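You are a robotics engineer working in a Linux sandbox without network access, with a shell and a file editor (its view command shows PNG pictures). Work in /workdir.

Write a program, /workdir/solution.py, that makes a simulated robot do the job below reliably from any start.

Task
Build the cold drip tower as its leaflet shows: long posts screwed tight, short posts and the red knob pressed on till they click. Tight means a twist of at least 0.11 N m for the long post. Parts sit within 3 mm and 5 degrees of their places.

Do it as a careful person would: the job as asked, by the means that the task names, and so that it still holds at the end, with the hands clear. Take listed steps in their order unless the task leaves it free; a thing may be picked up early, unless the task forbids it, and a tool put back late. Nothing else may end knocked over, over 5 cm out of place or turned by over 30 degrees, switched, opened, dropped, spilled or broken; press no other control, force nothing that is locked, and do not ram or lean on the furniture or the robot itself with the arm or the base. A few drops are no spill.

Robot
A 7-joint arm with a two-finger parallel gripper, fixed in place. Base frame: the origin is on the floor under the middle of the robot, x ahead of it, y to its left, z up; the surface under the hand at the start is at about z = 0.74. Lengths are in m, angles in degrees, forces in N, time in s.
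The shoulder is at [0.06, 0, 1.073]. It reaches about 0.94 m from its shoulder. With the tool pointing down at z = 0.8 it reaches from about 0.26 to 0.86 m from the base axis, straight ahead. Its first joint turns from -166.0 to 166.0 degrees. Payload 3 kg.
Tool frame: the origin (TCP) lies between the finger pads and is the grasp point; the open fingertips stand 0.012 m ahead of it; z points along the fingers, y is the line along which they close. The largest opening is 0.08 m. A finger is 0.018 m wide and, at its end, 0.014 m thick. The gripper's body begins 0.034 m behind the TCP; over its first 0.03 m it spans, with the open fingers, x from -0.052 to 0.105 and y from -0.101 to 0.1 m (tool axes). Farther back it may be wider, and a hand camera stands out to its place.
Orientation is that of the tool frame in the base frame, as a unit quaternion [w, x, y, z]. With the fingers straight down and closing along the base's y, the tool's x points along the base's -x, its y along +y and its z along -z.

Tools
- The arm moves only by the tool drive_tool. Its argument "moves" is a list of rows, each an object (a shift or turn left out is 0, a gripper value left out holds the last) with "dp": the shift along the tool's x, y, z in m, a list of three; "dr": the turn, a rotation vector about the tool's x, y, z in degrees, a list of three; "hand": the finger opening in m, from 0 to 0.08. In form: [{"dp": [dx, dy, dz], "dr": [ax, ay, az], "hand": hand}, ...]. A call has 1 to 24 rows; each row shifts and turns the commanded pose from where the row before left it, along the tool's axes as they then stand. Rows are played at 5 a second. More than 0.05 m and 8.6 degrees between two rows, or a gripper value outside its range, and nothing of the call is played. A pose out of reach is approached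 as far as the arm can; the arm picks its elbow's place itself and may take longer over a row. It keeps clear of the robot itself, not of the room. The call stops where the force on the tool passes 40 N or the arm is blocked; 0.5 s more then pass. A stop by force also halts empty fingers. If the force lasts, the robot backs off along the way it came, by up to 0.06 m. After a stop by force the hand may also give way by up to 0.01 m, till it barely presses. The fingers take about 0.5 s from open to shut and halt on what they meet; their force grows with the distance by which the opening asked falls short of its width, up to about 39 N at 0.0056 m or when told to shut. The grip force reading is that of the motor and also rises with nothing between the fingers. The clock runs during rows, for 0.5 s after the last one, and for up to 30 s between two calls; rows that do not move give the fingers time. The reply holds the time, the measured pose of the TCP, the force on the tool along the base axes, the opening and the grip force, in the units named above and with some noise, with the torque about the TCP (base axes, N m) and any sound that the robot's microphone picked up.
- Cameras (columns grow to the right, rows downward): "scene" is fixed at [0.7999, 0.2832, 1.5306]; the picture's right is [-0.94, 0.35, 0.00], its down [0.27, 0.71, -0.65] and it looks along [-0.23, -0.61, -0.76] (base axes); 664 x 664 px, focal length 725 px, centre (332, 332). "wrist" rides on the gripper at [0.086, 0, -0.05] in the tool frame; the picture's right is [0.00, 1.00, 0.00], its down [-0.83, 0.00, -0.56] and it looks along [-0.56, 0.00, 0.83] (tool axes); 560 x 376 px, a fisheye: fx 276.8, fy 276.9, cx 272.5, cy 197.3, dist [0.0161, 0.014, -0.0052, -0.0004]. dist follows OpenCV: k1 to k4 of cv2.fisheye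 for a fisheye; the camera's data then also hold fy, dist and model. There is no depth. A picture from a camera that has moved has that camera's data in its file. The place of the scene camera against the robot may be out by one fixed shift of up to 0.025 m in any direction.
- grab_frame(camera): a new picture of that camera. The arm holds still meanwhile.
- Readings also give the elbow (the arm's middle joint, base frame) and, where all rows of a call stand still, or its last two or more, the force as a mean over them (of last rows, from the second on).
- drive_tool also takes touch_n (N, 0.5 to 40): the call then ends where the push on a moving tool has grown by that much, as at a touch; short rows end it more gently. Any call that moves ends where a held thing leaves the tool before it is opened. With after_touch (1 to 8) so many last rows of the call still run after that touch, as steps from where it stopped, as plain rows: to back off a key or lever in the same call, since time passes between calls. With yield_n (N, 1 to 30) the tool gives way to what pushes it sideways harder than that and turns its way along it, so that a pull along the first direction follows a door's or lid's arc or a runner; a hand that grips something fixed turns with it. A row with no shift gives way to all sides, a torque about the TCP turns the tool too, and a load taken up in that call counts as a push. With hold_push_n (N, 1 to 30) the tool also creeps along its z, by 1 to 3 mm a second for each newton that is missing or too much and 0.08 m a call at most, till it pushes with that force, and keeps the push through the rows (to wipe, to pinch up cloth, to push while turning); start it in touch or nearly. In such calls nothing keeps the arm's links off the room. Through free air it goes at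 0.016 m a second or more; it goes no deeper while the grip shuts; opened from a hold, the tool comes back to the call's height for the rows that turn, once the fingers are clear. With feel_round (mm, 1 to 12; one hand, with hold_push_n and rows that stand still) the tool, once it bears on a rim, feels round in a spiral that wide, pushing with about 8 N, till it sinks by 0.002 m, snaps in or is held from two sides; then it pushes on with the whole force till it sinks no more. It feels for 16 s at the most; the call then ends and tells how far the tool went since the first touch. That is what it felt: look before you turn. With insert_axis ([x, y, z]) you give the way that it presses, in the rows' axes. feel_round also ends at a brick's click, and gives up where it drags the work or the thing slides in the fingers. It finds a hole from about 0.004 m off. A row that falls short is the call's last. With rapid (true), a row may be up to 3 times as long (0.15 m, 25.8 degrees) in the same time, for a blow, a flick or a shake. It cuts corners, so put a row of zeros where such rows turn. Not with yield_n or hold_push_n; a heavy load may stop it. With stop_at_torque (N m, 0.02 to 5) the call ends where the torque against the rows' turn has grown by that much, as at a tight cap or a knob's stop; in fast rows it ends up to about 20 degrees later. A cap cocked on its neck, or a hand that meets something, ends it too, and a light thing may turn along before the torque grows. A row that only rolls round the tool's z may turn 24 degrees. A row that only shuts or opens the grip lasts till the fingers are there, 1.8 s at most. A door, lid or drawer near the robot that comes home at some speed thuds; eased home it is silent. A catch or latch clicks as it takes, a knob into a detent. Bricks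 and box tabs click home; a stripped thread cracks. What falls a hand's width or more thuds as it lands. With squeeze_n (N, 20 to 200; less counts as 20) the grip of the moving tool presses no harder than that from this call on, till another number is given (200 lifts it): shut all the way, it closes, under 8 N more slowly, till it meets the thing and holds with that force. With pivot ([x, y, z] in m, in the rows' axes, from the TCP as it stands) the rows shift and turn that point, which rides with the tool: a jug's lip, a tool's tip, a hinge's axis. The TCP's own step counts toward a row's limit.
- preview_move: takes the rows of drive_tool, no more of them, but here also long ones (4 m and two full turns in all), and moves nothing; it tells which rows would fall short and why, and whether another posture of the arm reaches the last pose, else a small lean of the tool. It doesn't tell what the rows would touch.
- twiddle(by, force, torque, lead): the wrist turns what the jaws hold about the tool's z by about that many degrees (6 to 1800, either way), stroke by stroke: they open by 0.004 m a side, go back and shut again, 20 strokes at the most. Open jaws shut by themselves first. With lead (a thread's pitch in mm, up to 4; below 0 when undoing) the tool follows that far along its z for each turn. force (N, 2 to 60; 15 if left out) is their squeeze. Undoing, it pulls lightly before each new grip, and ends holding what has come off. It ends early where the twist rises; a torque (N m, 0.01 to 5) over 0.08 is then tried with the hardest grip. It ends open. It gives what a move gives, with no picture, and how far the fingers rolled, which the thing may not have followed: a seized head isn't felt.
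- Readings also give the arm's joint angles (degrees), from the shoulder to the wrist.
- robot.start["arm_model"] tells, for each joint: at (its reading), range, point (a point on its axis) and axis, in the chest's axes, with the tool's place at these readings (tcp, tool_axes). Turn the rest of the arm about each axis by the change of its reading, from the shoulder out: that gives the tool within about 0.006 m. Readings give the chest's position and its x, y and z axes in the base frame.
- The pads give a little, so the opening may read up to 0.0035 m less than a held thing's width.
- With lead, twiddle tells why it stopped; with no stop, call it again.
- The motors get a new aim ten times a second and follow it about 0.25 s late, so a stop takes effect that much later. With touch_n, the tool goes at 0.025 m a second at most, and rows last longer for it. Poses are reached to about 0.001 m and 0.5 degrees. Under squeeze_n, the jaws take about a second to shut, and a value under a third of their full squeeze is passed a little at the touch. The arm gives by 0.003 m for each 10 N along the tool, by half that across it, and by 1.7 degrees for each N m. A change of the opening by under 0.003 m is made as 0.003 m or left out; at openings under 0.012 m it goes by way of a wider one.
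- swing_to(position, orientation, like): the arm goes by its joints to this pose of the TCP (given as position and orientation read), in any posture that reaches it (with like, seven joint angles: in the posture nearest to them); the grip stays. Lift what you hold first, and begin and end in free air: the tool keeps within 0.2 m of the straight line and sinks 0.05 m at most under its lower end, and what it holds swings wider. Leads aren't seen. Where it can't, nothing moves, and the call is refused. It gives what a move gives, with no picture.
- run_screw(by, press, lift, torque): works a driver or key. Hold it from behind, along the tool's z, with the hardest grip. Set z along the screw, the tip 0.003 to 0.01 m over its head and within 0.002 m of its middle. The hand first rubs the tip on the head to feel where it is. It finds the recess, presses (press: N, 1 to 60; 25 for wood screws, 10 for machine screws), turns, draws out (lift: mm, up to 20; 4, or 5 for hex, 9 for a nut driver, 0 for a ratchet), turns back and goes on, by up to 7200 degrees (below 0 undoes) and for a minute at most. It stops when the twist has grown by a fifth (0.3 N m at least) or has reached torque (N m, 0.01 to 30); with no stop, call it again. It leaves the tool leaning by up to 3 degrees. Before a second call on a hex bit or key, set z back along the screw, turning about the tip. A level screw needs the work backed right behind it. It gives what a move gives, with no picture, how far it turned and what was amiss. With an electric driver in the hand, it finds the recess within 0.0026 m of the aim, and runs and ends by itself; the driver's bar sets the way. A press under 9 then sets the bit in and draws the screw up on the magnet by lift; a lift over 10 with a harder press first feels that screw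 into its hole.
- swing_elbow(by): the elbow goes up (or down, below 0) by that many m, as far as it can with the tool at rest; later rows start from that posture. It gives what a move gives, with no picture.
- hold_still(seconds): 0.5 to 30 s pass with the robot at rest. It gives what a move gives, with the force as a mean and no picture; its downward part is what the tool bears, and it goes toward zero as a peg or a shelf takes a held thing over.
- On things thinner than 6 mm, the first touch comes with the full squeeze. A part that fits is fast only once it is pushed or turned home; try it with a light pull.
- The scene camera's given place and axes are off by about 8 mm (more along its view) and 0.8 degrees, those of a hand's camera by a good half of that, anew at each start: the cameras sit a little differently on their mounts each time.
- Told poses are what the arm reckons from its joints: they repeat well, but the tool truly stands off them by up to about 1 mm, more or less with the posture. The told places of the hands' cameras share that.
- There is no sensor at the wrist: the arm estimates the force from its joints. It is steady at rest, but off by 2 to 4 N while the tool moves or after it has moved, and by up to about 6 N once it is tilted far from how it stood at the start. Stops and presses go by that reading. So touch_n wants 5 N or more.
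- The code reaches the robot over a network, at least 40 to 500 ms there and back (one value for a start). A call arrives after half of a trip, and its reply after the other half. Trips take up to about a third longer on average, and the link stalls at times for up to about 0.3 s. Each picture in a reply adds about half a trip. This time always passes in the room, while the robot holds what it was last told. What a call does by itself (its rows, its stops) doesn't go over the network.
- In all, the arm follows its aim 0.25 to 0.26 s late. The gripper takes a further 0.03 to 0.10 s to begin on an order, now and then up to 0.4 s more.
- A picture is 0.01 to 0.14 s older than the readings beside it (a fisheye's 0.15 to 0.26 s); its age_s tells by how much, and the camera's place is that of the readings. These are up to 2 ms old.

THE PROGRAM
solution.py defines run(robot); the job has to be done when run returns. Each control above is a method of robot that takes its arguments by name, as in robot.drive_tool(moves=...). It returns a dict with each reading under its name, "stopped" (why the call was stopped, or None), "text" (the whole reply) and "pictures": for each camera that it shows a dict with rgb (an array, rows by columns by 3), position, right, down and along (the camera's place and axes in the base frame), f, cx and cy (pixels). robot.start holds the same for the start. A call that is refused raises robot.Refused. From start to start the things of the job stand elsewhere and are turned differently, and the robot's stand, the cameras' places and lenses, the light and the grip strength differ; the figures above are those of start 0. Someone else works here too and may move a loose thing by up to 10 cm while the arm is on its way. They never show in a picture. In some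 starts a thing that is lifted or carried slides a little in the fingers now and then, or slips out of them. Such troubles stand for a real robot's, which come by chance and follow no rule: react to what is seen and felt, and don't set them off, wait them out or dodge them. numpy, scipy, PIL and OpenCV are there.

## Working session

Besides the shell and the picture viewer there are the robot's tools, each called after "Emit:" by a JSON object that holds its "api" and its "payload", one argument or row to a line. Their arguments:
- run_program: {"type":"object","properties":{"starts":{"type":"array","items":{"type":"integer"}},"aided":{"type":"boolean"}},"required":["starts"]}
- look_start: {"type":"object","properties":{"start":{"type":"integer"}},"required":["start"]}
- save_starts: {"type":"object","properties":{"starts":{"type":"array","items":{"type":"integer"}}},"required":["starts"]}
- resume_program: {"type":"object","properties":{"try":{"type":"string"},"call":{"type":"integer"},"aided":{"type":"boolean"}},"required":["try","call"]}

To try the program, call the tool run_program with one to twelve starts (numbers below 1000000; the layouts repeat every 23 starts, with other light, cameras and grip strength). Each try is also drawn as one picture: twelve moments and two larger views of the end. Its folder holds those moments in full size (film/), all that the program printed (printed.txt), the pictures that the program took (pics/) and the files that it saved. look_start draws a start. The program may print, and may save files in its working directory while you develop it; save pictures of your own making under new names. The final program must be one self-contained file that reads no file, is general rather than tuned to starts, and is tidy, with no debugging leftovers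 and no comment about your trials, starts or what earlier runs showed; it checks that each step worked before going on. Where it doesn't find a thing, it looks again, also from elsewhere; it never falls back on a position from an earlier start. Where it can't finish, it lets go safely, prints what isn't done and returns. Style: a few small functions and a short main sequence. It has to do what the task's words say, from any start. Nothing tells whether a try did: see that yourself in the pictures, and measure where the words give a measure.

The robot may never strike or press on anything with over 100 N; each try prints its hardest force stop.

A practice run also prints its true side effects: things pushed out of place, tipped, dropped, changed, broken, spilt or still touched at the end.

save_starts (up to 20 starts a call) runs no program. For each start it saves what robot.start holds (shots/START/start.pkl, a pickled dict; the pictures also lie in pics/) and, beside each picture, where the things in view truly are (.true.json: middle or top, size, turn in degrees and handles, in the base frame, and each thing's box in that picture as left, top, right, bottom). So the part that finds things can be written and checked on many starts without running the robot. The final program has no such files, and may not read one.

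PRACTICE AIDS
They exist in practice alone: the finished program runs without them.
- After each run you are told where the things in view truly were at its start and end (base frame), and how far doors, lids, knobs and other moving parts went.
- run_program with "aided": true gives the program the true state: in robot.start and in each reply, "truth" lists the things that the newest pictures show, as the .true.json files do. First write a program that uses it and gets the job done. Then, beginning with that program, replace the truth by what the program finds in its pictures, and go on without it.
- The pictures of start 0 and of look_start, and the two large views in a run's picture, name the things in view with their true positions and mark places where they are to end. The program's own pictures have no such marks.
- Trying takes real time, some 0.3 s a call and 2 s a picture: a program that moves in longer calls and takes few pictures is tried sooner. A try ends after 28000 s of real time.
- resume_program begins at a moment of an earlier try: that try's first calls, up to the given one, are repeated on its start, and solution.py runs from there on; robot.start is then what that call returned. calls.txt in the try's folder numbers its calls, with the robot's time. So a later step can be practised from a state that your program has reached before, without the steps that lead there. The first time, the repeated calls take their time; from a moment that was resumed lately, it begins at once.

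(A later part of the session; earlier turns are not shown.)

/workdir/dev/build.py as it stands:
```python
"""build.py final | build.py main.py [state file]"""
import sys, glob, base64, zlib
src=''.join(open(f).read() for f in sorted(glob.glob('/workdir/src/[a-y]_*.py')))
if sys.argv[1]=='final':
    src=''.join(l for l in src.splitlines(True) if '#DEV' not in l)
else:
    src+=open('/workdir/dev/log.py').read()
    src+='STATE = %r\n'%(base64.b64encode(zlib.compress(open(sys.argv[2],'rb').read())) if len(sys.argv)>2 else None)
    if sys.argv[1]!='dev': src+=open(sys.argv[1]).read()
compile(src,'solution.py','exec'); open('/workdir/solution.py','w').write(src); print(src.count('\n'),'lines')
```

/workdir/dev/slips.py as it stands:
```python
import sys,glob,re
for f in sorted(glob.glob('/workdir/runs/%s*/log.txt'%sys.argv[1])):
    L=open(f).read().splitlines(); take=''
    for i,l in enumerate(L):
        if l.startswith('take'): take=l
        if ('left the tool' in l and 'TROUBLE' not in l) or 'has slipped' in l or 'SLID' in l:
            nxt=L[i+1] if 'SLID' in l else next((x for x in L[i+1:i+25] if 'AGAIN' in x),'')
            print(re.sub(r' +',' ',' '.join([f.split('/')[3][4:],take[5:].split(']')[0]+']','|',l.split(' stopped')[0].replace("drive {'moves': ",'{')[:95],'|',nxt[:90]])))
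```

```bash
cd /workdir && for s in 3 4 22; do echo "=== $s"; grep -nE "TROUBLE|DROPPED|RIGHT|RESULT|FATAL|AGAIN|CLOSER" runs/019_start$s/log.txt | cut -c1-170; done; cat dev/log.py
```

```text
=== 3
29:DROPPED short post
37:  AGAIN short post [0.71, 0.01] (array([ 413.6, -165.6,  747.7]), 90)
40:  CLOSER 0.79 [ 413.1 -165.6  747.7] 90
42:RIGHT short post heading 162.47
64:RESULT short post 0.0
78:DROPPED blue glass
84:  AGAIN blue glass [0.52, 0.0] (array([489.4, 477.1, 769.9]), 85)
90:  CLOSER 0.63 [489.7 477.  769.9] 85
92:RIGHT blue glass heading 134.02
114:RESULT blue glass 0.0
128:DROPPED long post
134:  AGAIN long post [0.3, 0.01, 0.14, 0.06, 0.0] (array([ 696.1, -236.1,  750.3]), 90)
138:  CLOSER 0.73 [ 696.  -236.1  750.3] 90
140:RIGHT long post heading 124.55
161:RESULT long post 0.0
174:DROPPED rod
179:  AGAIN rod [0.79, 0.06] (array([ 578.9, -229.1,  774.2]), 1)
181:RESULT rod 0.73
194:DROPPED knob
201:  AGAIN knob [0.62, 0.0] (array([506.5, -59.6, 750.3]), 90)
208:  CLOSER 0.62 [506.4 -59.5 750.3] 90
210:RIGHT knob heading 138.25
231:RIGHT knob heading 50.61
251:RESULT knob 0.0
264:DROPPED filter
269:  AGAIN filter [0.62, 0.01] (array([380.2, 677.9, 761. ]), 0)
271:RESULT filter 0.0
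283:  TROUBLE the arm did not get through (out of reach)
297:  TOWER AGAIN 0.54 [ 0.3 -0.1 -0. ]
310:DROPPED carafe
316:  AGAIN carafe [0.25, 0.01, 0.1, 0.06, 0.03] (array([309.5, 553.5, 766.7]), 90)
319:  CLOSER 0.34 [311.2 552.7 766.7] 90
321:RIGHT carafe heading 101.61
341:RESULT carafe 0.0
=== 4
29:DROPPED short post
35:  AGAIN short post [0.69, 0.01] (array([425.8, -66.3, 747.7]), 90)
37:  CLOSER 0.81 [426.7 -66.5 747.7] 90
39:RIGHT short post heading 181.64
60:RESULT short post 0.0
73:DROPPED rod
78:  AGAIN rod [0.76, 0.0] (array([ 475.4, -233.6,  774. ]), 0)
80:RESULT rod 0.35
95:DROPPED filter
100:  AGAIN filter [0.64, 0.02] (array([375. , 387.4, 762.6]), 0)
102:RESULT filter 0.38
117:DROPPED long post
124:  AGAIN long post [0.63, 0.0] (array([ 607.9, -245.2,  750.3]), 90)
128:  CLOSER 0.67 [ 607.8 -245.6  750.3] 90
130:RIGHT long post heading 61.36
144:  TROUBLE the arm did not get through (stopped in row 1: the held thing left the tool; the commanded pose is now the measured one)
150:  AGAIN long post [0.68, 0.01] (array([ 603.4, -271.3,  751.5]), 90)
155:  CLOSER 0.7 [ 603.5 -271.4  751.5] 90
168:DROPPED knob
175:  AGAIN knob [0.53, 0.0] (array([325.5, 340.5, 750.4]), 9)
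181:  CLOSER 0.44 [325.3 339.8 750.4] 9
183:RIGHT knob heading 191.85
203:RESULT knob 0.0
218:DROPPED amber glass
224:  AGAIN amber glass [0.5, 0.0] (array([546.6, 250. , 767.5]), 86)
228:  CLOSER 0.54 [547.  250.3 765.8] 86
230:RIGHT amber glass heading 32.75
255:  AGAIN amber glass [0.49, 0.49, 0.05, 0.06, 0.11] (array([399.7, 532.6, 768. ]), 0)
259:  CLOSER 0.49 [399.9 532.5 768. ] 0
260:RESULT amber glass 0.0
274:DROPPED blue glass
280:  AGAIN blue glass [0.51, 0.0] (array([ 793.4, -225.7,  768. ]), 0)
282:RESULT blue glass 0.0
295:DROPPED carafe
300:  AGAIN carafe [0.22, 0.01, 0.01, 0.02, 0.01] (array([510.5, 119.9, 766.7]), 90)
303:  CLOSER 0.27 [510.1 121.1 766.7] 90
305:RIGHT carafe heading 41.57
329:  AGAIN carafe [0.29, 0.21, 0.03, 0.05, 0.03] (array([462.1, 137.3, 770. ]), 0)
333:  CLOSER 0.36 [462.1 137.1 770. ] 0
334:RESULT carafe 0.0
=== 22
26:  TROUBLE the arm did not get through (stopped in row 4: the held thing left the tool; the commanded pose is now the measured one)
32:  AGAIN rod [0.56, 0.0] (array([ 575.3, -191. ,  781.7]), 0)
45:DROPPED amber glass
52:  AGAIN amber glass [0.44, 0.0, 0.02, 0.0, 0.08] (array([375.1, 364.7, 768. ]), 75)
55:  CLOSER 0.4 [375.3 364.5 768. ] 75
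57:RIGHT amber glass heading 162.6
77:RESULT amber glass 0.0
108:  TROUBLE the arm did not get through (out of reach)
124:  TOWER AGAIN 0.59 [ 0.1  0.2 -0. ]
137:DROPPED carafe
142:  AGAIN carafe [0.26, 0.01, 0.03, 0.1, 0.04] (array([436.6, 301.3, 766.7]), 90)
146:  CLOSER 0.28 [436.1 300.4 766.7] 90
148:RIGHT carafe heading 70.63
168:RESULT carafe 0.0
181:DROPPED blue glass
186:  AGAIN blue glass [0.59, 0.0] (array([371.3, 367.8, 769.9]), 86)
190:  CLOSER 0.55 [370.9 367.4 769.9] 86
192:RIGHT blue glass heading 57.04
212:RESULT blue glass 0.0
226:DROPPED short post
234:  AGAIN short post [0.69, 0.0] (array([ 421.4, -183.4,  747.7]), 90)
237:  CLOSER 0.79 [ 421.  -183.5  747.7] 90
239:RIGHT short post heading 133.12
260:RESULT short post 0.0
274:DROPPED filter
279:  AGAIN filter [0.65, 0.01] (array([561.8, 318.3, 762.5]), 0)
281:RESULT filter 0.44
295:DROPPED long post
300:  AGAIN long post [0.73, 0.0] (array([ 623. , -286. ,  751.7]), 90)
303:  CLOSER 0.72 [ 622.4 -285.6  751.7] 90
305:RIGHT long post heading 28.8
332:  AGAIN long post [0.66, 0.04] (array([ 502.8, -374.5,  752. ]), 90)
338:  CLOSER 0.64 [ 502.6 -374.1  752. ] 90
339:RIGHT long post heading 266.73
359:RIGHT long post heading 232.86
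371:  TROUBLE the arm did not get through (stopped in row 4: the held thing left the tool; the commanded pose is now the measured one)
377:  AGAIN long post [0.67, 0.0] (array([ 575.3, -401.6,  751.8]), 90)
382:  CLOSER 0.7 [ 575.3 -401.2  751.8] 90

import pickle as _pk, time as _tm
np.set_printoptions(suppress=True, linewidth=200, precision=1)
_S = dict(n=0, calls=0, bench=None, t0=_tm.time())
def log(*a):
    with open('log.txt', 'a') as f: print(*[round(float(x), 2) if isinstance(x, (float, np.floating)) else x for x in a], file=f)
def log_call(arm, control, args):
    _S['calls'] += 1; r = arm.reply; args = {k: v for k, v in args.items() if k != 'squeeze_n'}
    with open('full.txt', 'a') as f: print('#', _S['calls'], control, {k: (len(v) if k == 'moves' else v) for k, v in args.items()}, '\n', r['text'], file=f)
    if r['stopped'] or control != 'drive_tool' or len(args) > 1 or 'hand' in args['moves'][0] or 'heard' in r:
        log('    #%d t%.0f' % (_S['calls'], r['time_s']), control[:5], {k: (len(v) if k == 'moves' else v) for k, v in args.items()}, arm.pose.pos, 'F', r['wrist_force'], 'w', arm.width, r.get('heard', '').upper(), (r['stopped'] or '')[:150])
def _th(ts): return [(t.kind, t.pos.copy(), t.rot.copy()) for t in ts]
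def log_view(v):
    _S['calls'] += 1; b = _S['bench']
    d = dict(rgb=cv2.imencode('.png', v.rgb)[1], focal=v.focal, centre=v.centre, lens=v.lens, eye=v.eye, axes=v.axes, tool=(v.hand.pos, v.hand.rot), width=b.arm.width,
             loose=_th(t for t in b.loose if t is not b.held), tower=_th(b.tower), held=_th([b.carried()] if b.held else []))
    _pk.dump(d, open('v%03d.pk' % _S['n'], 'wb')); log('    view', _S['n']); _S['n'] += 1
def _pp(c): return (np.packbits(c.gaps == 0), c.gaps.shape, c.corner, c.top)
def _up(d):
    bits, shape, corner, top = d; c = Patches.__new__(Patches)
    c.gaps = cv2.distanceTransform(1 - np.unpackbits(bits)[:shape[0] * shape[1]].reshape(shape), cv2.DIST_L2, 5) * 2.5; c.corner, c.top = corner, top
    return c
def save_state(b, tag):
    if b.cover is None: return
    d = dict(loose=_th(b.loose), tower=_th(b.tower), fixed=[(t.kind, t.pos, t.rot, [tuple(s) for s in t.solids]) for t in b.fixed[:-1]], middle=b.middle, errors=b.arm.camera_errors,
             cover=_pp(b.cover), clutter=_pp(b.fixed[-1]), calls=_S['calls'])
    _pk.dump(d, open('s%03d.st' % _S['calls'], 'wb')); log('== STATE call', _S['calls'], tag, 'real %.0f' % (_tm.time() - _S['t0']))
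def load_state(b, blob):
    import base64, zlib
    d = _pk.loads(zlib.decompress(base64.b64decode(blob))) if isinstance(blob, bytes) else blob
    b.loose, b.tower = [Thing(*t) for t in d['loose']], [Thing(*t) for t in d['tower']]
    b.fixed = [Thing(k, p, r, [Solid(*s) for s in ss]) for k, p, r, ss in d['fixed']] + [_up(d['clutter'])]
    b.middle, b.arm.camera_errors, b.cover = d['middle'], d['errors'], _up(d['cover'])
    _S['calls'] = d['calls']
```

```bash
cd /workdir && sed -n 271,300p runs/019_start3/log.txt | cut -c1-200; echo ----; sed -n 77,126p runs/019_start22/log.txt | cut -c1-200; echo ---; sed -n 305,372p runs/019_start22/log.txt | cut -c1-200; echo ---; sed -n 130,146p runs/019_start4/log.txt | cut -c1-200
```

```text
RESULT filter 0.0
take amber glass [ 41.4 755.8 788.   45.    0.   -0. ] 54.71
    #304 t658 drive {'moves': 2} [627.9 498.7 849.1] F [-1.0, -0.1, 0.4] w 75.9  
    view 82
  seen 0.51 [-0.3 -0.1 -0. ]
    #307 t662 drive {'moves': 8, 'touch_n': 7} [626.4 500.  788.5] F [-0.3, 0.0, 1.4] w 75.9  
    view 83
  at [-0.6  0.8  0.5] 0.39 [-0.4  0.2 -0. ]
    #309 t665 drive {'moves': 2} [626.5 499.8 788.4] F [-0.2, -0.1, 1.4] w 55.1  
    view 84
  shut 0.36 [-0.4  0.1 -0. ]
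  spot room 81.52
  TROUBLE the arm did not get through (out of reach)
  spot room 81.52
bring [ 42.1 744.8 788.4  44.    0.1  -0.1] 42.43
    view 85
  grip 0.41 0.41 0.41 [0.  0.1 0.5]
    #317 t684 drive {'moves': 10, 'touch_n': 6.0} [612.5 499.9 788.3] F [-0.7, -0.3, 0.4] w 55.1  stopped in row 10: the force on the tool changed by as much as was asked; the commanded pose now lies 
  down [0.3 0.3 0.4]
    #318 t685 drive {'moves': 2} [612.6 499.9 788.3] F [-0.4, -0.2, 0.1] w 65.9  
    view 86
  set 0.56 [ 0.6 -0.2 -0. ]
    #323 t697 swing {'by': 0.3} [617.  221.8 914.7] F [0.3, -0.4, -0.9] w 65.9  
    view 87
    view 88
    view 89
  TOWER AGAIN 0.54 [ 0.3 -0.1 -0. ]
take carafe [ 18.9 468.8 782.    0.    0.   -0. ] 19.89
    #332 t724 drive {'moves': 2} [503.8 151.5 841.9] F [-1.0, 1.4, 0.8] w 75.9  
    view 90
----
RESULT amber glass 0.0
take knob [ -1.1 438.  755.4  90.   -0.  -10. ] 10.47
    #92 t234 drive {'moves': 2} [498.   -8.9 815.4] F [0.4, 0.5, -0.4] w 42.9  
    view 31
  seen 0.52 [ 0.5  0.6 -0. ]
    #95 t238 drive {'moves': 7, 'touch_n': 7} [498.7  -8.1 755.4] F [-0.4, -0.6, -0.9] w 42.9  
    view 32
  at [ 0.3 -0.1  0. ] 0.35 [ 0. -1.  0.]
    #97 t240 drive {'moves': 2} [498.8  -8.  755.4] F [-0.3, -0.6, -0.8] w 20.8  
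    view 33
  shut 0.09 [1.8 1.1 0.3]
  spot room 61.57
bring [  4.8 417.4 755.4  39.3   7.9  -6.4] 18.6
    view 34
  grip 0.33 0.33 0.44 [ 0.3 -0.2  2. ]
    #103 t250 drive {'moves': 10, 'touch_n': 6.0} [475.9  35.1 755.4] F [0.8, -0.3, 1.2] w 20.8  stopped in row 7: the force on the tool changed by as much as was asked; the commanded pose now lies on
  down [0.2 0.2 2. ]
    #104 t252 drive {'moves': 2} [475.9  35.2 755.4] F [0.9, -0.2, 1.1] w 33.0  
    view 35
  set 0.67 [ 2.4  1.  -0. ]
take knob [  4.9 417.5 755.   45.    0.   -0. ] 15.97
    #109 t260 drive {'moves': 2} [476.1  35.4 814.7] F [-0.3, -0.2, 0.0] w 42.9  
    view 36
  seen 0.64 [-0.1 -0.1 -0. ]
    #112 t265 drive {'moves': 7, 'touch_n': 7} [475.3  35.2 755. ] F [0.5, -1.1, 0.9] w 42.9  
    view 37
  at [-0.6 -0.1  0. ] 0.74 [-0.4  0.2  0. ]
    #114 t267 drive {'moves': 2} [475.3  35.3 755.3] F [0.5, -0.9, 1.3] w 20.5  
    view 38
  shut 0.75 [-0.6  0.8  0. ]
  spot room 61.57
  TROUBLE the arm did not get through (out of reach)
  spot room 61.57
bring [  4.9 414.3 755.3 -75.2   0.1   0. ] 22.68
    view 39
  grip 0.6 0.6 0.6 [-0.1 -0.  -0.1]
    #124 t297 drive {'moves': 11, 'touch_n': 6.0} [473.3  35.4 755.6] F [0.7, -0.2, 0.7] w 20.5  stopped in row 9: the force on the tool changed by as much as was asked; the commanded pose now lies on
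  down [0.3 0.2 0.2]
    #125 t298 drive {'moves': 2} [473.3  35.3 755.6] F [2.2, -0.5, -0.3] w 32.5  
    view 40
  set 0.75 [ 1.2  1.6 -0. ]
    #130 t308 swing {'by': 0.3} [612.1 138.1 914.3] F [-0.2, 0.2, -1.5] w 32.5  
    view 41
    #134 t316 swing {'by': 0.3} [627.3  47.9 913.5] F [-0.4, -0.1, -0.4] w 32.5  
    view 42
    #138 t324 swing {'by': 0.3} [717.9  62.6 914. ] F [0.3, -0.5, -0.7] w 32.5  
    view 43
  TOWER AGAIN 0.59 [ 0.1  0.2 -0. ]
take carafe [ 30.6 456.1 782.   45.    0.   -0. ] 30.97
    #142 t340 drive {'moves': 2} [451.7 232.2 843.2] F [0.8, 0.0, -0.1] w 76.4  
---
RIGHT long post heading 28.8
take long post [-27.5 618.6 756.8  36.   40.  -25. ] 42.72
    #329 t741 drive {'moves': 2} [ 609.  -285.9  817. ] F [0.0, -0.2, 1.9] w 35.6  
    view 98
  seen 0.8 [0.2 0.1 0. ]
    #332 t745 drive {'moves': 7, 'touch_n': 7} [ 609.4 -285.   758.7] F [3.1, 1.2, 5.5] w 35.6  
    view 99
  at [0.5 0.3 1.9] 0.59 [-0.  -0.8 -0. ]
    #334 t747 drive {'moves': 2} [ 610.3 -285.9  758.3] F [1.8, 2.3, 6.4] w 20.5  
    view 100
  shut 0.64 [-0.3 -0.6 -0.3]
  spot room 64.96
bring [-34.5 581.4 787.3 -97.7   6.8 -38.8] 35.25
    #339 t758 swing {'by': 0.3} [ 538.8 -328.9  812.2] F [0.7, 0.4, 0.1] w 21.1  
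    view 101
  grip 0.38 0.38 0.35 [-0.1  0.1  2. ]
    #343 t764 drive {'moves': 10, 'touch_n': 6.0} [ 538.5 -329.8  785.1] F [0.2, 1.8, 0.6] w 21.1  stopped in row 8: the force on the tool changed by as much as was asked; the commanded pose now lies 
  down [-0.7 -0.4 -0.2]
    #344 t766 drive {'moves': 2} [ 538.6 -329.6  785.1] F [0.4, 2.1, 0.3] w 34.1  
    view 102
  set 0.18 [-6.1 -6.1  0. ]
    #348 t771 drive {'moves': 2} [ 538.9 -329.7  845. ] F [1.4, 0.4, -1.6] w 80.1  
    #350 t778 swing {'by': 0.3} [ 473.8 -295.5  922.7] F [1.2, -0.7, -0.4] w 80.1  
    view 103
    #354 t785 swing {'by': 0.3} [ 489.6 -395.8  922.2] F [1.1, 1.0, 0.0] w 80.1  
    view 104
    view 105
  AGAIN long post [0.66, 0.04] (array([ 502.8, -374.5,  752. ]), 90)
    view 106
    #362 t803 swing {'by': 0.3} [ 495.3 -379.3  842.8] F [0.1, -2.6, -1.2] w 80.1  
    view 107
    #367 t813 swing {'by': 0.3} [ 505.9 -366.4  842.9] F [0.3, -0.1, -0.8] w 80.1  
    view 108
  CLOSER 0.64 [ 502.6 -374.1  752. ] 90
RIGHT long post heading 266.73
take long post [-35.8 579.3 754.8  88.1   0.   -0. ] 19.38
    #372 t826 drive {'moves': 2} [ 529.  -338.8  814.6] F [1.0, -0.4, 0.6] w 36.4  
    view 109
  seen 0.79 [-0.  -0.2  0. ]
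    #375 t830 drive {'moves': 8, 'touch_n': 7} [ 529.3 -339.   753.7] F [1.2, -0.2, 0.5] w 36.4  
    view 110
  at [-0.7 -0.1 -1.1] 0.77 [-0.2  0.3 -0. ]
    #377 t832 drive {'moves': 2} [ 529.3 -339.   753.7] F [1.3, -0.1, 0.4] w 20.5  
    view 111
  shut 0.77 [-0.   0.5 -0. ]
  spot room 64.96
bring [-31.7 605.1 752.3  53.2   0.1   0.2] 18.76
    view 112
  grip 0.71 0.71 0.71 [-0.4  0.   0.1]
    #383 t842 drive {'moves': 11, 'touch_n': 6.0} [ 575.4 -318.7  753.6] F [0.2, -0.7, 0.3] w 20.5  stopped in row 9: the force on the tool changed by as much as was asked; the commanded pose now lies
  down [ 0.4 -0.6  1.5]
    #384 t844 drive {'moves': 2} [ 575.1 -317.7  753.6] F [0.6, -1.5, 0.5] w 33.5  
    view 113
  set 0.61 [ 1.7 -3.4  0. ]
RIGHT long post heading 232.86
take long post [-34.2 588.8 760.8  59.1 -18.6   7.2] 22.89
    #389 t852 drive {'moves': 2} [ 547.7 -330.5  821.6] F [-1.0, -1.7, 0.0] w 36.7  
    view 114
  seen 0.53 [ 0.4 -0.   0. ]
    #392 t857 drive {'moves': 8, 'touch_n': 7} [ 548.1 -330.7  760.3] F [-1.0, 0.2, -0.7] w 36.7  
    view 115
  at [ 0.5 -0.  -0.5] 0.32 [-0.8  0.1  0.2]
    #394 t859 drive {'moves': 2} [ 548.1 -330.5  760.4] F [0.1, -0.8, -0.1] w 20.3  
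    view 116
  shut 0.35 [-0.8  0.3  0.1]
    #396 t862 drive {'moves': 4} [ 547.8 -330.5  805.3] F [1.2, -0.9, -0.8] w 0.0  stopped in row 4: the held thing left the tool; the commanded pose is now the measured one
  TROUBLE the arm did not get through (stopped in row 4: the held thing left the tool; the commanded pose is now the measured one)
    #397 t863 drive {'moves': 2} [ 547.9 -330.6  805.3] F [1.3, -0.9, -0.9] w 34.1  
---
RIGHT long post heading 61.36
take long post [-25.4 594.9 761.8  73.5  30.4 -38. ] 3.91
    #152 t301 drive {'moves': 2} [ 597.6 -254.9  821.6] F [0.1, -0.8, -0.2] w 36.1  
    view 44
  seen 0.73 [0.1 0.7 0. ]
    #155 t305 drive {'moves': 8, 'touch_n': 7} [ 597.3 -254.4  761.2] F [0.8, -0.9, 1.1] w 36.1  
    view 45
  at [-0.3 -0.  -0.6] 0.32 [-0.8  4.7  0.7]
    #157 t306 drive {'moves': 2} [ 597.3 -254.4  761.3] F [0.8, -0.9, 1.3] w 20.4  
    view 46
  shut 0.62 [-0.4  0.2 -0.4]
  spot room 64.18
bring [-43.7 429.7 761.3 162.  -41.2 -24.5] 16.93
    #160 t308 drive {'moves': 23} [ 597.2 -253.8  809. ] F [-0.1, -0.8, -0.5] w 0.0 THUD stopped in row 1: the held thing left the tool; the commanded pose is now the measured one
  TROUBLE the arm did not get through (stopped in row 1: the held thing left the tool; the commanded pose is now the measured one)
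    #161 t310 drive {'moves': 2} [ 597.1 -253.7  808.8] F [-0.2, -0.8, -0.4] w 34.0  
    #164 t314 drive {'moves': 2} [ 597.1 -253.8  869.3] F [-0.3, -0.3, -1.1] w 80.0  
```

```bash
cd /workdir && grep -A12 -E "^# (311|312|313|314) " runs/019_start3/full.txt | cut -c1-250 | grep -vE "chest|moment|finger_force"; echo; grep -A12 -E "^# (116|117|118|119) " runs/019_start22/full.txt | cut -c1-250 | grep -vE "chest|moment|finger_force"; python dev/slips.py 019 2>&1 | tail -20
```

```text
# 311 drive_tool {'moves': 4} 
 time_s: 667.3
position: [0.6272, 0.4992, 0.8331]
orientation: [-0.001, -0.683, 0.731, -0.001]
wrist_force: [-0.9, 0.3, -0.9]
grip_width: 0.0551
joint angles: [52.7, 55.8, -16.8, 69.9, 16.4, 56.7, -52.3]
elbow: [0.2638, 0.2288, 1.1852]
joints allow a turn about the tool's z of: [180.0, -170.0]
# 312 drive_tool {'moves': 17} 
 time_s: 671.1
position: [0.5805, 0.4695, 0.8207]
orientation: [0.274, 0.712, -0.53, 0.371]
wrist_force: [-1.9, -2.8, 0.1]
grip_width: 0.0551
joint angles: [63.1, 83.8, -31.1, 29.1, -13.1, 102.4, -56.1]
elbow: [0.243, 0.2681, 1.0369]
out of reach, approached as far as the arm can: row 13 (row 13: the arm is stretched; short by 0.019 m and 0.0 degrees)
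joints allow a turn about the tool's z of: [180.0, -150.0]
--
# 313 drive_tool {'moves': 8} 
 time_s: 673.6
position: [0.58, 0.4699, 0.8908]
orientation: [0.274, 0.712, -0.53, 0.371]
wrist_force: [-2.7, -3.1, 1.0]
grip_width: 0.0551
joint angles: [68.8, 73.3, -36.6, 42.2, -10.9, 100.4, -59.4]
elbow: [0.222, 0.282, 1.1]
joints allow a turn about the tool's z of: [190.0, -150.0]
# 314 drive_tool {'moves': 18} 
 time_s: 678.2
position: [0.6123, 0.4999, 0.8137]
orientation: [-0.002, -0.682, 0.731, 0.0]
wrist_force: [-0.3, -0.3, 0.2]
mean force: [-0.39, -0.08, 0.2]
grip_width: 0.0551
joint angles: [56.2, 56.2, -20.0, 73.3, 20.5, 54.1, -53.6]
elbow: [0.253, 0.2382, 1.1841]
joints allow a turn about the tool's z of: [180.0, -180.0]

# 116 drive_tool {'moves': 4} 
 time_s: 268.9
position: [0.4746, 0.0355, 0.7993]
orientation: [0.0, -0.42, 0.907, -0.001]
wrist_force: [0.0, -1.0, -0.4]
grip_width: 0.0205
joint angles: [28.9, 15.3, -19.8, 151.6, 19.7, 14.9, -59.1]
elbow: [0.2121, 0.052, 1.357]
joints allow a turn about the tool's z of: [210.0, -210.0]
# 117 drive_tool {'moves': 24} 
 time_s: 276.0
position: [0.484, -0.2413, 0.8143]
orientation: [0.089, 0.854, -0.273, 0.434]
wrist_force: [-1.1, -0.1, -2.3]
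grip_width: 0.0205
joint angles: [-122.0, 74.8, 66.0, 147.2, -163.8, 46.9, -82.1]
elbow: [-0.0421, -0.306, 1.1242]
out of reach, approached as far as the arm can: row 20 (row 20: joint 5 at its end (1 is at the shoulder); short by 0.014 m and 6.0 degrees)
joints allow a turn about the tool's z of: [220.0, -130.0]
--
# 118 drive_tool {'moves': 2} 
 time_s: 277.1
position: [0.4844, -0.2423, 0.8139]
orientation: [0.092, 0.853, -0.271, 0.436]
wrist_force: [-1.1, 0.0, -0.9]
grip_width: 0.0205
joint angles: [-124.3, 79.5, 65.8, 147.5, -164.0, 48.3, -87.4]
elbow: [-0.0559, -0.3041, 1.097]
out of reach, approached as far as the arm can: row 1 (row 1: joint 5 at its end (1 is at the shoulder); short by 0.007 m and 3.0 degrees)
joints allow a turn about the tool's z of: [220.0, -130.0]
--
# 119 drive_tool {'moves': 8} 
 time_s: 279.6
position: [0.4841, -0.2416, 0.8841]
orientation: [0.092, 0.854, -0.271, 0.435]
wrist_force: [-1.1, -0.5, -3.1]
grip_width: 0.0205
joint angles: [-128.8, 74.9, 76.5, 151.8, -151.7, 48.0, -91.0]
elbow: [-0.072, -0.2919, 1.1371]
joints allow a turn about the tool's z of: [230.0, -170.0]
start22 rod [-20.3 549.2 812. 45. 0. -0. ] | #33 t92 {4} [ 574.9 -190.7 856.1] F [0.6, 0.6, -1.8] w 0.0 | AGAIN rod [0.56, 0.0] (array([ 575.3, -191. , 781.7]), 0)
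start22 amber glass [ 49.6 470. 774.4 -18.8 0. -0. ] | SLID 0.42 0.43 0.59 [-1. 0.4 2.1] | #85 t216 drive {'moves': 10, 'touch_n': 6.0} [363.4 581.7 782. ] F [-1.1, 3.5, 3.4] w 
start22 carafe [ 39.3 484.5 769.7 74.5 21.3 -24.6] | SLID 0.11 0.2 0.3 [-0. -0. -2.] | #178 t422 drive {'moves': 11, 'touch_n': 6.0} [438.7 262.7 785.3] F [1.1, 1.3, 0.7] w 
start22 long post [-34.2 588.8 760.8 59.1 -18.6 7.2] | #396 t862 {4} [ 547.8 -330.5 805.3] F [1.2, -0.9, -0.8] w 0.0 | AGAIN long post [0.67, 0.0] (array([ 575.3, -401.6, 751.8]), 90)
start3 blue glass [ 48.9 633.4 774. -48.6 0. -0. ] | SLID 0.45 0.46 0.42 [0.4 0.1 0.9] | #134 t311 drive {'moves': 11, 'touch_n': 6.0} [452.7 504.9 784.3] F [-1.6, -1.4, 0.5] 
start4 short post [-10.3 362.4 754.5 1.9 -16. 0.5] | SLID 0.51 0.52 0.55 [ 0.3 -0.3 0.6] | #68 t154 drive {'moves': 10, 'touch_n': 6.0} [ 445.9 -100.4 787.3] F [0.1, 2.6, 4.3] 
start4 long post [-25.4 594.9 761.8 73.5 30.4 -38. ] | #160 t308 {23} [ 597.2 -253.8 809. ] F [-0.1, -0.8, -0.5] w 0.0 THUD | AGAIN long post [0.68, 0.01] (array([ 603.4, -271.3, 751.5]), 90)
start4 carafe [ 15.5 471.5 769.7 45. 30.2 -11.5] | SLID 0.23 0.25 0.25 [ 0.2 -0.4 1.8] | #359 t691 drive {'moves': 11, 'touch_n': 6.0} [434.2 139.8 785.6] F [-0.2, -0.4, 2.5] 
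```

```bash
cd /workdir && python dev/build.py dev
```

```text
1571 lines
```

Emit:
{"api": "run_program", "payload": {
  "starts": [1,2,12,20,102,105]
}}

```text
start 1: the program ran to its end; ended at 994 s after 393 calls; force stops 1, the hardest at 40 N; side effects: none; picture: runs/020_start1/film.png
truly, at the start (base frame, m): drip tower base middle [0.612, 0.177, 0.758], turned 82.0 degrees; cork coaster middle [0.574, 0.514, 0.744], turned -96.0 degrees; glass carafe middle [0.404, 0.071, 0.77], turned 121.0 degrees; carafe collar middle [0.637, 0.35, 0.748], turned 136.0 degrees; large shelf middle [0.667, -0.052, 0.75], turned -87.0 degrees; amber grounds glass middle [0.475, 0.171, 0.768], turned 178.0 degrees; filter disc middle [0.561, 0.362, 0.761], turned -109.0 degrees; spreader dish middle [0.754, 0.436, 0.747], turned -25.0 degrees; small shelf middle [0.734, 0.331, 0.745], turned -90.0 degrees; blue water glass middle [0.772, 0.535, 0.768], turned 87.0 degrees; valve rod middle [0.654, -0.163, 0.781], turned -90.0 degrees; water glass lid middle [0.855, -0.083, 0.747], turned 110.0 degrees; long post middle [0.774, 0.115, 0.799], turned 107.0 degrees; long post middle [0.785, 0.061, 0.799], turned 110.0 degrees; long post middle [0.769, -0.015, 0.799], turned 91.0 degrees; long post middle [0.87, -0.151, 0.799], turned 93.0 degrees
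truly, at the end (base frame, m): drip tower base middle [0.611, 0.177, 0.758], turned 81.0 degrees; cork coaster middle [0.611, 0.177, 0.766], turned -120.0 degrees; glass carafe middle [0.611, 0.177, 0.8], turned 158.0 degrees; carafe collar middle [0.612, 0.177, 0.831], turned 171.0 degrees; large shelf middle [0.61, 0.177, 0.878], turned -99.0 degrees; amber grounds glass middle [0.61, 0.177, 0.885], turned -119.0 degrees; spreader dish middle [0.609, 0.177, 0.915], turned 174.0 degrees; small shelf middle [0.734, 0.331, 0.745], turned -90.0 degrees; blue water glass middle [0.772, 0.535, 0.768], turned 87.0 degrees; valve rod middle [0.654, -0.163, 0.781], turned -90.0 degrees; water glass lid middle [0.855, -0.083, 0.747], turned 110.0 degrees; long post middle [0.553, 0.135, 0.822], turned 112.0 degrees; long post middle [0.569, 0.235, 0.822], turned -147.0 degrees; long post middle [0.669, 0.219, 0.822], turned 117.0 degrees; long post middle [0.653, 0.119, 0.822], turned 0.0 degrees; short post middle [0.637, 0.042, 0.748], turned 79.0 degrees
A mishap: the arm did not get through (stopped in row 4: the held thing left the tool; the commanded pose is now the measured one).
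A mishap: the arm did not get through (stopped in row 20: the arm was blocked; the commanded pose is now the measured one).
A mishap: the arm did not get through (stopped in row 7: the arm was blocked (forearm on something outside); the commanded pose is now the measured one).
A mishap: the arm did not get through (stopped in row 6: the arm was blocked (forearm on something outside); the commanded pose is now the measured one).
A mishap: the arm did not get through (stopped in row 6: the arm was blocked (forearm on something outside); the commanded pose is now the measured one).
Stopped, as the hand does not come free.
Not done: short post, short post, small shelf, blue glass, rod, lid, knob.

start 2: the program ran to its end; ended at 1161 s after 486 calls; force stops 0; side effects: none; picture: runs/020_start2/film.png
truly, at the start (base frame, m): drip tower base middle [0.741, 0.22, 0.758], turned -155.0 degrees; cork coaster middle [0.571, 0.263, 0.744], turned 116.0 degrees; glass carafe middle [0.582, 0.577, 0.77], turned 124.0 degrees; carafe collar middle [0.582, 0.345, 0.748], turned -83.0 degrees; large shelf middle [0.68, 0.02, 0.75], turned -95.0 degrees; amber grounds glass middle [0.699, 0.614, 0.768], turned -17.0 degrees; filter disc middle [0.447, 0.371, 0.761], turned 0.0 degrees; spreader dish middle [0.74, 0.514, 0.747], turned -152.0 degrees; small shelf middle [0.798, 0.386, 0.745], turned -92.0 degrees; blue water glass middle [0.686, 0.402, 0.768], turned 146.0 degrees; valve rod middle [0.629, -0.103, 0.781], turned -70.0 degrees; water glass lid middle [0.61, -0.22, 0.747], turned -42.0 degrees; long post middle [0.811, 0.071, 0.799], turned 117.0 degrees; long post middle [0.778, -0.037, 0.799], turned 85.0 degrees; long post middle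 [0.857, -0.026, 0.799], turned 86.0 degrees; long post middle [0.784, 0.007, 0.799], turned 73.0 degrees
truly, at the end (base frame, m): drip tower base middle [0.74, 0.22, 0.758], turned -155.0 degrees; cork coaster middle [0.74, 0.22, 0.766], turned 69.0 degrees; glass carafe middle [0.739, 0.219, 0.8], turned 89.0 degrees; carafe collar middle [0.74, 0.219, 0.831], turned -104.0 degrees; large shelf middle [0.74, 0.22, 0.878], turned -155.0 degrees; amber grounds glass middle [0.741, 0.22, 0.885], turned 160.0 degrees; spreader dish middle [0.741, 0.22, 0.915], turned 97.0 degrees; small shelf middle [0.74, 0.22, 0.946], turned -155.0 degrees; blue water glass middle [0.741, 0.219, 0.963], turned 126.0 degrees; water glass lid middle [0.742, 0.219, 0.992], turned -7.0 degrees; long post middle [0.765, 0.287, 0.822], turned 135.0 degrees; long post middle [0.672, 0.245, 0.822], turned 98.0 degrees; long post middle [0.715, 0.152, 0.822], turned 104.0 degrees; long post middle [0.808, 0.195, 0.822], turned 89.0 degrees; short post middle [0.756, 0.264, 0.916], turned 92.0 degrees; short post middle [0.697, 0.236, 0.916], turned 22.0 degrees
A mishap: the coaster did not come between the fingers.
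A mishap: the arm did not get through (stopped in row 10: the held thing left the tool; the commanded pose is now the measured one).
The tower is built.

start 12: the program ran to its end; ended at 1270 s after 436 calls; force stops 4, the hardest at 62 N; side effects: none; picture: runs/020_start12/film.png
truly, at the start (base frame, m): drip tower base middle [0.68, 0.253, 0.758], turned 4.0 degrees; cork coaster middle [0.508, 0.184, 0.744], turned 56.0 degrees; glass carafe middle [0.556, 0.507, 0.77], turned 132.0 degrees; carafe collar middle [0.441, 0.307, 0.748], turned -117.0 degrees; large shelf middle [0.648, 0.049, 0.75], turned 95.0 degrees; amber grounds glass middle [0.569, 0.402, 0.768], turned -74.0 degrees; filter disc middle [0.433, 0.496, 0.761], turned -78.0 degrees; spreader dish middle [0.687, 0.611, 0.747], turned -43.0 degrees; small shelf middle [0.724, 0.405, 0.745], turned -80.0 degrees; blue water glass middle [0.699, 0.506, 0.768], turned 79.0 degrees; valve rod middle [0.615, -0.098, 0.781], turned -101.0 degrees; water glass lid middle [0.671, -0.234, 0.747], turned -165.0 degrees; long post middle [0.76, 0.127, 0.799], turned 115.0 degrees; long post middle [0.803, 0.055, 0.799], turned 106.0 degrees; long post middle [0.835, -0.049, 0.799], turned 93.0 degrees; long post middle [0.7, -0.114, 0.799], turned 61.0 degrees
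truly, at the end (base frame, m): drip tower base middle [0.679, 0.253, 0.758], turned 4.0 degrees; cork coaster middle [0.679, 0.252, 0.766], turned 75.0 degrees; glass carafe middle [0.678, 0.251, 0.8], turned 125.0 degrees; large shelf middle [0.658, 0.235, 0.873], turned 98.0 degrees; amber grounds glass middle [0.569, 0.402, 0.768], turned -74.0 degrees; filter disc middle [0.433, 0.496, 0.761], turned -78.0 degrees; spreader dish middle [0.614, 0.498, 0.747], turned -118.0 degrees; small shelf middle [0.724, 0.405, 0.745], turned -80.0 degrees; blue water glass middle [0.411, 0.658, 0.768], turned -12.0 degrees; valve rod middle [0.615, -0.098, 0.781], turned -101.0 degrees; water glass lid middle [0.671, -0.234, 0.747], turned -165.0 degrees; long post middle [0.733, 0.205, 0.822], turned 126.0 degrees; long post middle [0.631, 0.199, 0.822], turned 118.0 degrees; long post middle [0.625, 0.301, 0.822], turned 126.0 degrees; long post middle [0.727, 0.307, 0.822], turned 98.0 degrees; short post middle [0.549, 0.089, 0.779], turned 94.0 degrees
A mishap: the arm did not get through (stopped in row 15: the held thing left the tool; the commanded pose is now the measured one).
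A mishap: the large shelf is not to be seen.
A mishap: the large shelf is not to be seen.
A mishap: the arm did not get through (stopped in row 21: the force on the tool passed its limit at 41 N (the readings are from after the stop); the commanded pose is now the measured one).
A mishap: the arm did not get through (stopped in row 13: the force on the tool passed its limit at 62 N (the readings are from after the stop); the commanded pose is now the measured one).
A mishap: the arm did not get through (stopped in row 14: the force on the tool passed its limit at 40 N (the readings are from after the stop); the commanded pose is now the measured one).
A mishap: the arm did not get through (stopped in row 16: the force on the tool passed its limit at 53 N (the readings are from after the stop); the commanded pose is now the measured one).
A mishap: the arm did not get through (out of reach).
Stopped, as the large shelf could not be put in.
Not done: large shelf, amber glass, filter, spreader, short post, short post, short post, short post, small shelf, blue glass, rod, lid, knob.

start 20: the program ran to its end; ended at 1112 s after 486 calls; force stops 0; side effects: none; picture: runs/020_start20/film.png
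truly, at the start (base frame, m): drip tower base middle [0.669, 0.215, 0.758], turned -94.0 degrees; cork coaster middle [0.452, 0.242, 0.744], turned -31.0 degrees; glass carafe middle [0.604, 0.383, 0.77], turned 9.0 degrees; carafe collar middle [0.532, 0.532, 0.748], turned -12.0 degrees; large shelf middle [0.641, 0.043, 0.75], turned -12.0 degrees; amber grounds glass middle [0.735, 0.581, 0.768], turned -103.0 degrees; filter disc middle [0.716, 0.489, 0.761], turned 164.0 degrees; spreader dish middle [0.45, 0.634, 0.747], turned -143.0 degrees; small shelf middle [0.744, 0.4, 0.745], turned -78.0 degrees; blue water glass middle [0.634, 0.593, 0.768], turned -114.0 degrees; valve rod middle [0.688, -0.127, 0.781], turned -77.0 degrees; water glass lid middle [0.934, -0.053, 0.747], turned -118.0 degrees; long post middle [0.753, 0.106, 0.799], turned 97.0 degrees; long post middle [0.824, 0.036, 0.799], turned 53.0 degrees; long post middle [0.81, -0.054, 0.799], turned 89.0 degrees; long post middle [0.753, -0.14, 0.799], turned 86.0 degrees
truly, at the end (base frame, m): drip tower base middle [0.669, 0.214, 0.758], turned -94.0 degrees; cork coaster middle [0.668, 0.214, 0.766], turned -50.0 degrees; glass carafe middle [0.668, 0.214, 0.8], turned -10.0 degrees; large shelf middle [0.669, 0.215, 0.878], turned -4.0 degrees; amber grounds glass middle [0.669, 0.214, 0.885], turned 73.0 degrees; spreader dish middle [0.669, 0.215, 0.915], turned -177.0 degrees; small shelf middle [0.668, 0.215, 0.946], turned -94.0 degrees; blue water glass middle [0.668, 0.216, 0.963], turned 92.0 degrees; water glass lid middle [0.667, 0.217, 0.992], turned -6.0 degrees; long post middle [0.723, 0.262, 0.822], turned 98.0 degrees; long post middle [0.614, 0.167, 0.822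], turned 71.0 degrees; long post middle [0.716, 0.16, 0.822], turned 104.0 degrees; long post middle [0.621, 0.269, 0.822], turned 114.0 degrees; short post middle [0.638, 0.25, 0.916], turned 129.0 degrees; short post middle [0.704, 0.246, 0.916], turned 93.0 degrees; short post middle [0.634, 0.184, 0.916], turned 89.0 degrees
The tower is built.

start 102: the program ran to its end; ended at 1099 s after 488 calls; force stops 11, the hardest at 82 N; side effects: none; picture: runs/020_start102/film.png
truly, at the start (base frame, m): drip tower base middle [0.612, 0.207, 0.758], turned -92.0 degrees; cork coaster middle [0.765, 0.166, 0.744], turned -25.0 degrees; glass carafe middle [0.434, 0.235, 0.77], turned -65.0 degrees; carafe collar middle [0.622, 0.339, 0.748], turned 146.0 degrees; large shelf middle [0.657, 0.03, 0.75], turned -91.0 degrees; amber grounds glass middle [0.755, 0.26, 0.768], turned 160.0 degrees; filter disc middle [0.568, 0.43, 0.761], turned -27.0 degrees; spreader dish middle [0.592, 0.646, 0.747], turned -97.0 degrees; small shelf middle [0.754, 0.378, 0.745], turned -89.0 degrees; blue water glass middle [0.535, 0.544, 0.768], turned -89.0 degrees; valve rod middle [0.668, -0.079, 0.781], turned -86.0 degrees; water glass lid middle [0.894, 0.096, 0.747], turned -33.0 degrees; long post middle [0.749, 0.053, 0.799], turned 86.0 degrees; long post middle [0.77, 0.012, 0.799], turned 90.0 degrees; long post middle [0.733, -0.093, 0.799], turned 89.0 degrees; long post middle [0.815, -0.101, 0.799], turned 89.0 degrees
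truly, at the end (base frame, m): drip tower base middle [0.611, 0.206, 0.758], turned -91.0 degrees; cork coaster middle [0.612, 0.206, 0.766], turned 4.0 degrees; glass carafe middle [0.61, 0.206, 0.8], turned -82.0 degrees; carafe collar middle [0.61, 0.205, 0.831], turned 145.0 degrees; large shelf middle [0.611, 0.207, 0.878], turned 89.0 degrees; amber grounds glass middle [0.612, 0.206, 0.885], turned 5.0 degrees; spreader dish middle [0.612, 0.207, 0.915], turned 96.0 degrees; small shelf middle [0.612, 0.206, 0.946], turned -91.0 degrees; blue water glass middle [0.612, 0.207, 0.963], turned -120.0 degrees; valve rod middle [0.612, 0.207, 0.975], turned -58.0 degrees; water glass lid middle [0.894, 0.096, 0.747], turned -33.0 degrees; long post middle [0.661, 0.154, 0.822], turned 105.0 degrees; long post middle [0.559, 0.156, 0.822], turned 65.0 degrees; long post middle [0.663, 0.256, 0.822], turned 117.0 degrees; long post middle [0.561, 0.258, 0.822], turned 117.0 degrees; short post middle [0.645, 0.239, 0.916], turned 53.0 degrees
A mishap: the arm did not get through (stopped in row 24: the force on the tool passed its limit at 75 N (the readings are from after the stop); the commanded pose is now the measured one).
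A mishap: the arm did not get through (out of reach).
A mishap: the arm did not get through (stopped in row 21: the force on the tool passed its limit at 70 N (the readings are from after the stop); the commanded pose is now the measured one).
A mishap: the arm did not get through (stopped in row 12: the force on the tool passed its limit at 74 N (the readings are from after the stop); the commanded pose is now the measured one).
A mishap: the arm did not get through (out of reach).
A mishap: the arm did not get through (stopped in row 12: the force on the tool passed its limit at 61 N (the readings are from after the stop); the commanded pose is now the measured one).
A mishap: the arm did not get through (stopped in row 22: the force on the tool passed its limit at 70 N (the readings are from after the stop); the commanded pose is now the measured one).
A mishap: the arm did not get through (stopped in row 2: the force on the tool passed its limit at 70 N (the readings are from after the stop); the commanded pose is now the measured one).
A mishap: the arm did not get through (stopped in row 24: the force on the tool passed its limit at 40 N (the readings are from after the stop); the commanded pose is now the measured one).
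A mishap: the arm did not get through (stopped in row 13: the force on the tool passed its limit at 82 N (the readings are from after the stop); the commanded pose is now the measured one).
A mishap: the arm did not get through (stopped in row 12: the force on the tool passed its limit at 81 N (the readings are from after the stop); the commanded pose is now the measured one).
A mishap: the arm did not get through (stopped in row 14: the force on the tool passed its limit at 43 N (the readings are from after the stop); the commanded pose is now the measured one).
A mishap: the arm did not get through (stopped in row 14: the force on the tool passed its limit at 40 N (the readings are from after the stop); the commanded pose is now the measured one).
A mishap: the lid does not stay where it was seen.
A mishap: the lid does not stay where it was seen.
Stopped, as the lid could not be put in.
Not done: lid, knob.

start 105: the program ran to its end; ended at 1246 s after 542 calls; force stops 0; side effects: none; picture: runs/020_start105/film.png
truly, at the start (base frame, m): drip tower base middle [0.625, 0.221, 0.758], turned -91.0 degrees; cork coaster middle [0.752, 0.195, 0.744], turned 151.0 degrees; glass carafe middle [0.412, 0.254, 0.77], turned -169.0 degrees; carafe collar middle [0.533, 0.566, 0.748], turned -78.0 degrees; large shelf middle [0.669, -0.002, 0.75], turned -90.0 degrees; amber grounds glass middle [0.583, 0.427, 0.768], turned -170.0 degrees; filter disc middle [0.538, 0.34, 0.761], turned -114.0 degrees; spreader dish middle [0.674, 0.624, 0.747], turned -35.0 degrees; small shelf middle [0.74, 0.37, 0.745], turned -132.0 degrees; blue water glass middle [0.693, 0.483, 0.768], turned -158.0 degrees; valve rod middle [0.681, -0.116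, 0.781], turned -123.0 degrees; water glass lid middle [0.402, 0.084, 0.747], turned -103.0 degrees; long post middle [0.803, 0.093, 0.799], turned 85.0 degrees; long post middle [0.779, -0.006, 0.799], turned 72.0 degrees; long post middle [0.861, 0.043, 0.799], turned 78.0 degrees; long post middle [0.897, -0.064, 0.799], turned 98.0 degrees
truly, at the end (base frame, m): drip tower base middle [0.624, 0.22, 0.758], turned -91.0 degrees; cork coaster middle [0.624, 0.22, 0.766], turned -134.0 degrees; glass carafe middle [0.623, 0.219, 0.8], turned 175.0 degrees; large shelf middle [0.624, 0.22, 0.878], turned 89.0 degrees; amber grounds glass middle [0.625, 0.22, 0.885], turned 175.0 degrees; spreader dish middle [0.625, 0.22, 0.915], turned 144.0 degrees; small shelf middle [0.624, 0.22, 0.946], turned 179.0 degrees; blue water glass middle [0.624, 0.219, 0.963], turned -173.0 degrees; water glass lid middle [0.625, 0.219, 0.992], turned -92.0 degrees; long post middle [0.572, 0.169, 0.822], turned 107.0 degrees; long post middle [0.675, 0.27, 0.822], turned -67.0 degrees; long post middle [0.573, 0.271, 0.822], turned 69.0 degrees; long post middle [0.674, 0.168, 0.822], turned 25.0 degrees; short post middle [0.657, 0.187, 0.916], turned -158.0 degrees; short post middle [0.658, 0.253, 0.916], turned 111.0 degrees; short post middle [0.592, 0.253, 0.916], turned 36.0 degrees
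A mishap: the lid does not go into its place.
A mishap: the lid does not go into its place.
The tower is built.
```

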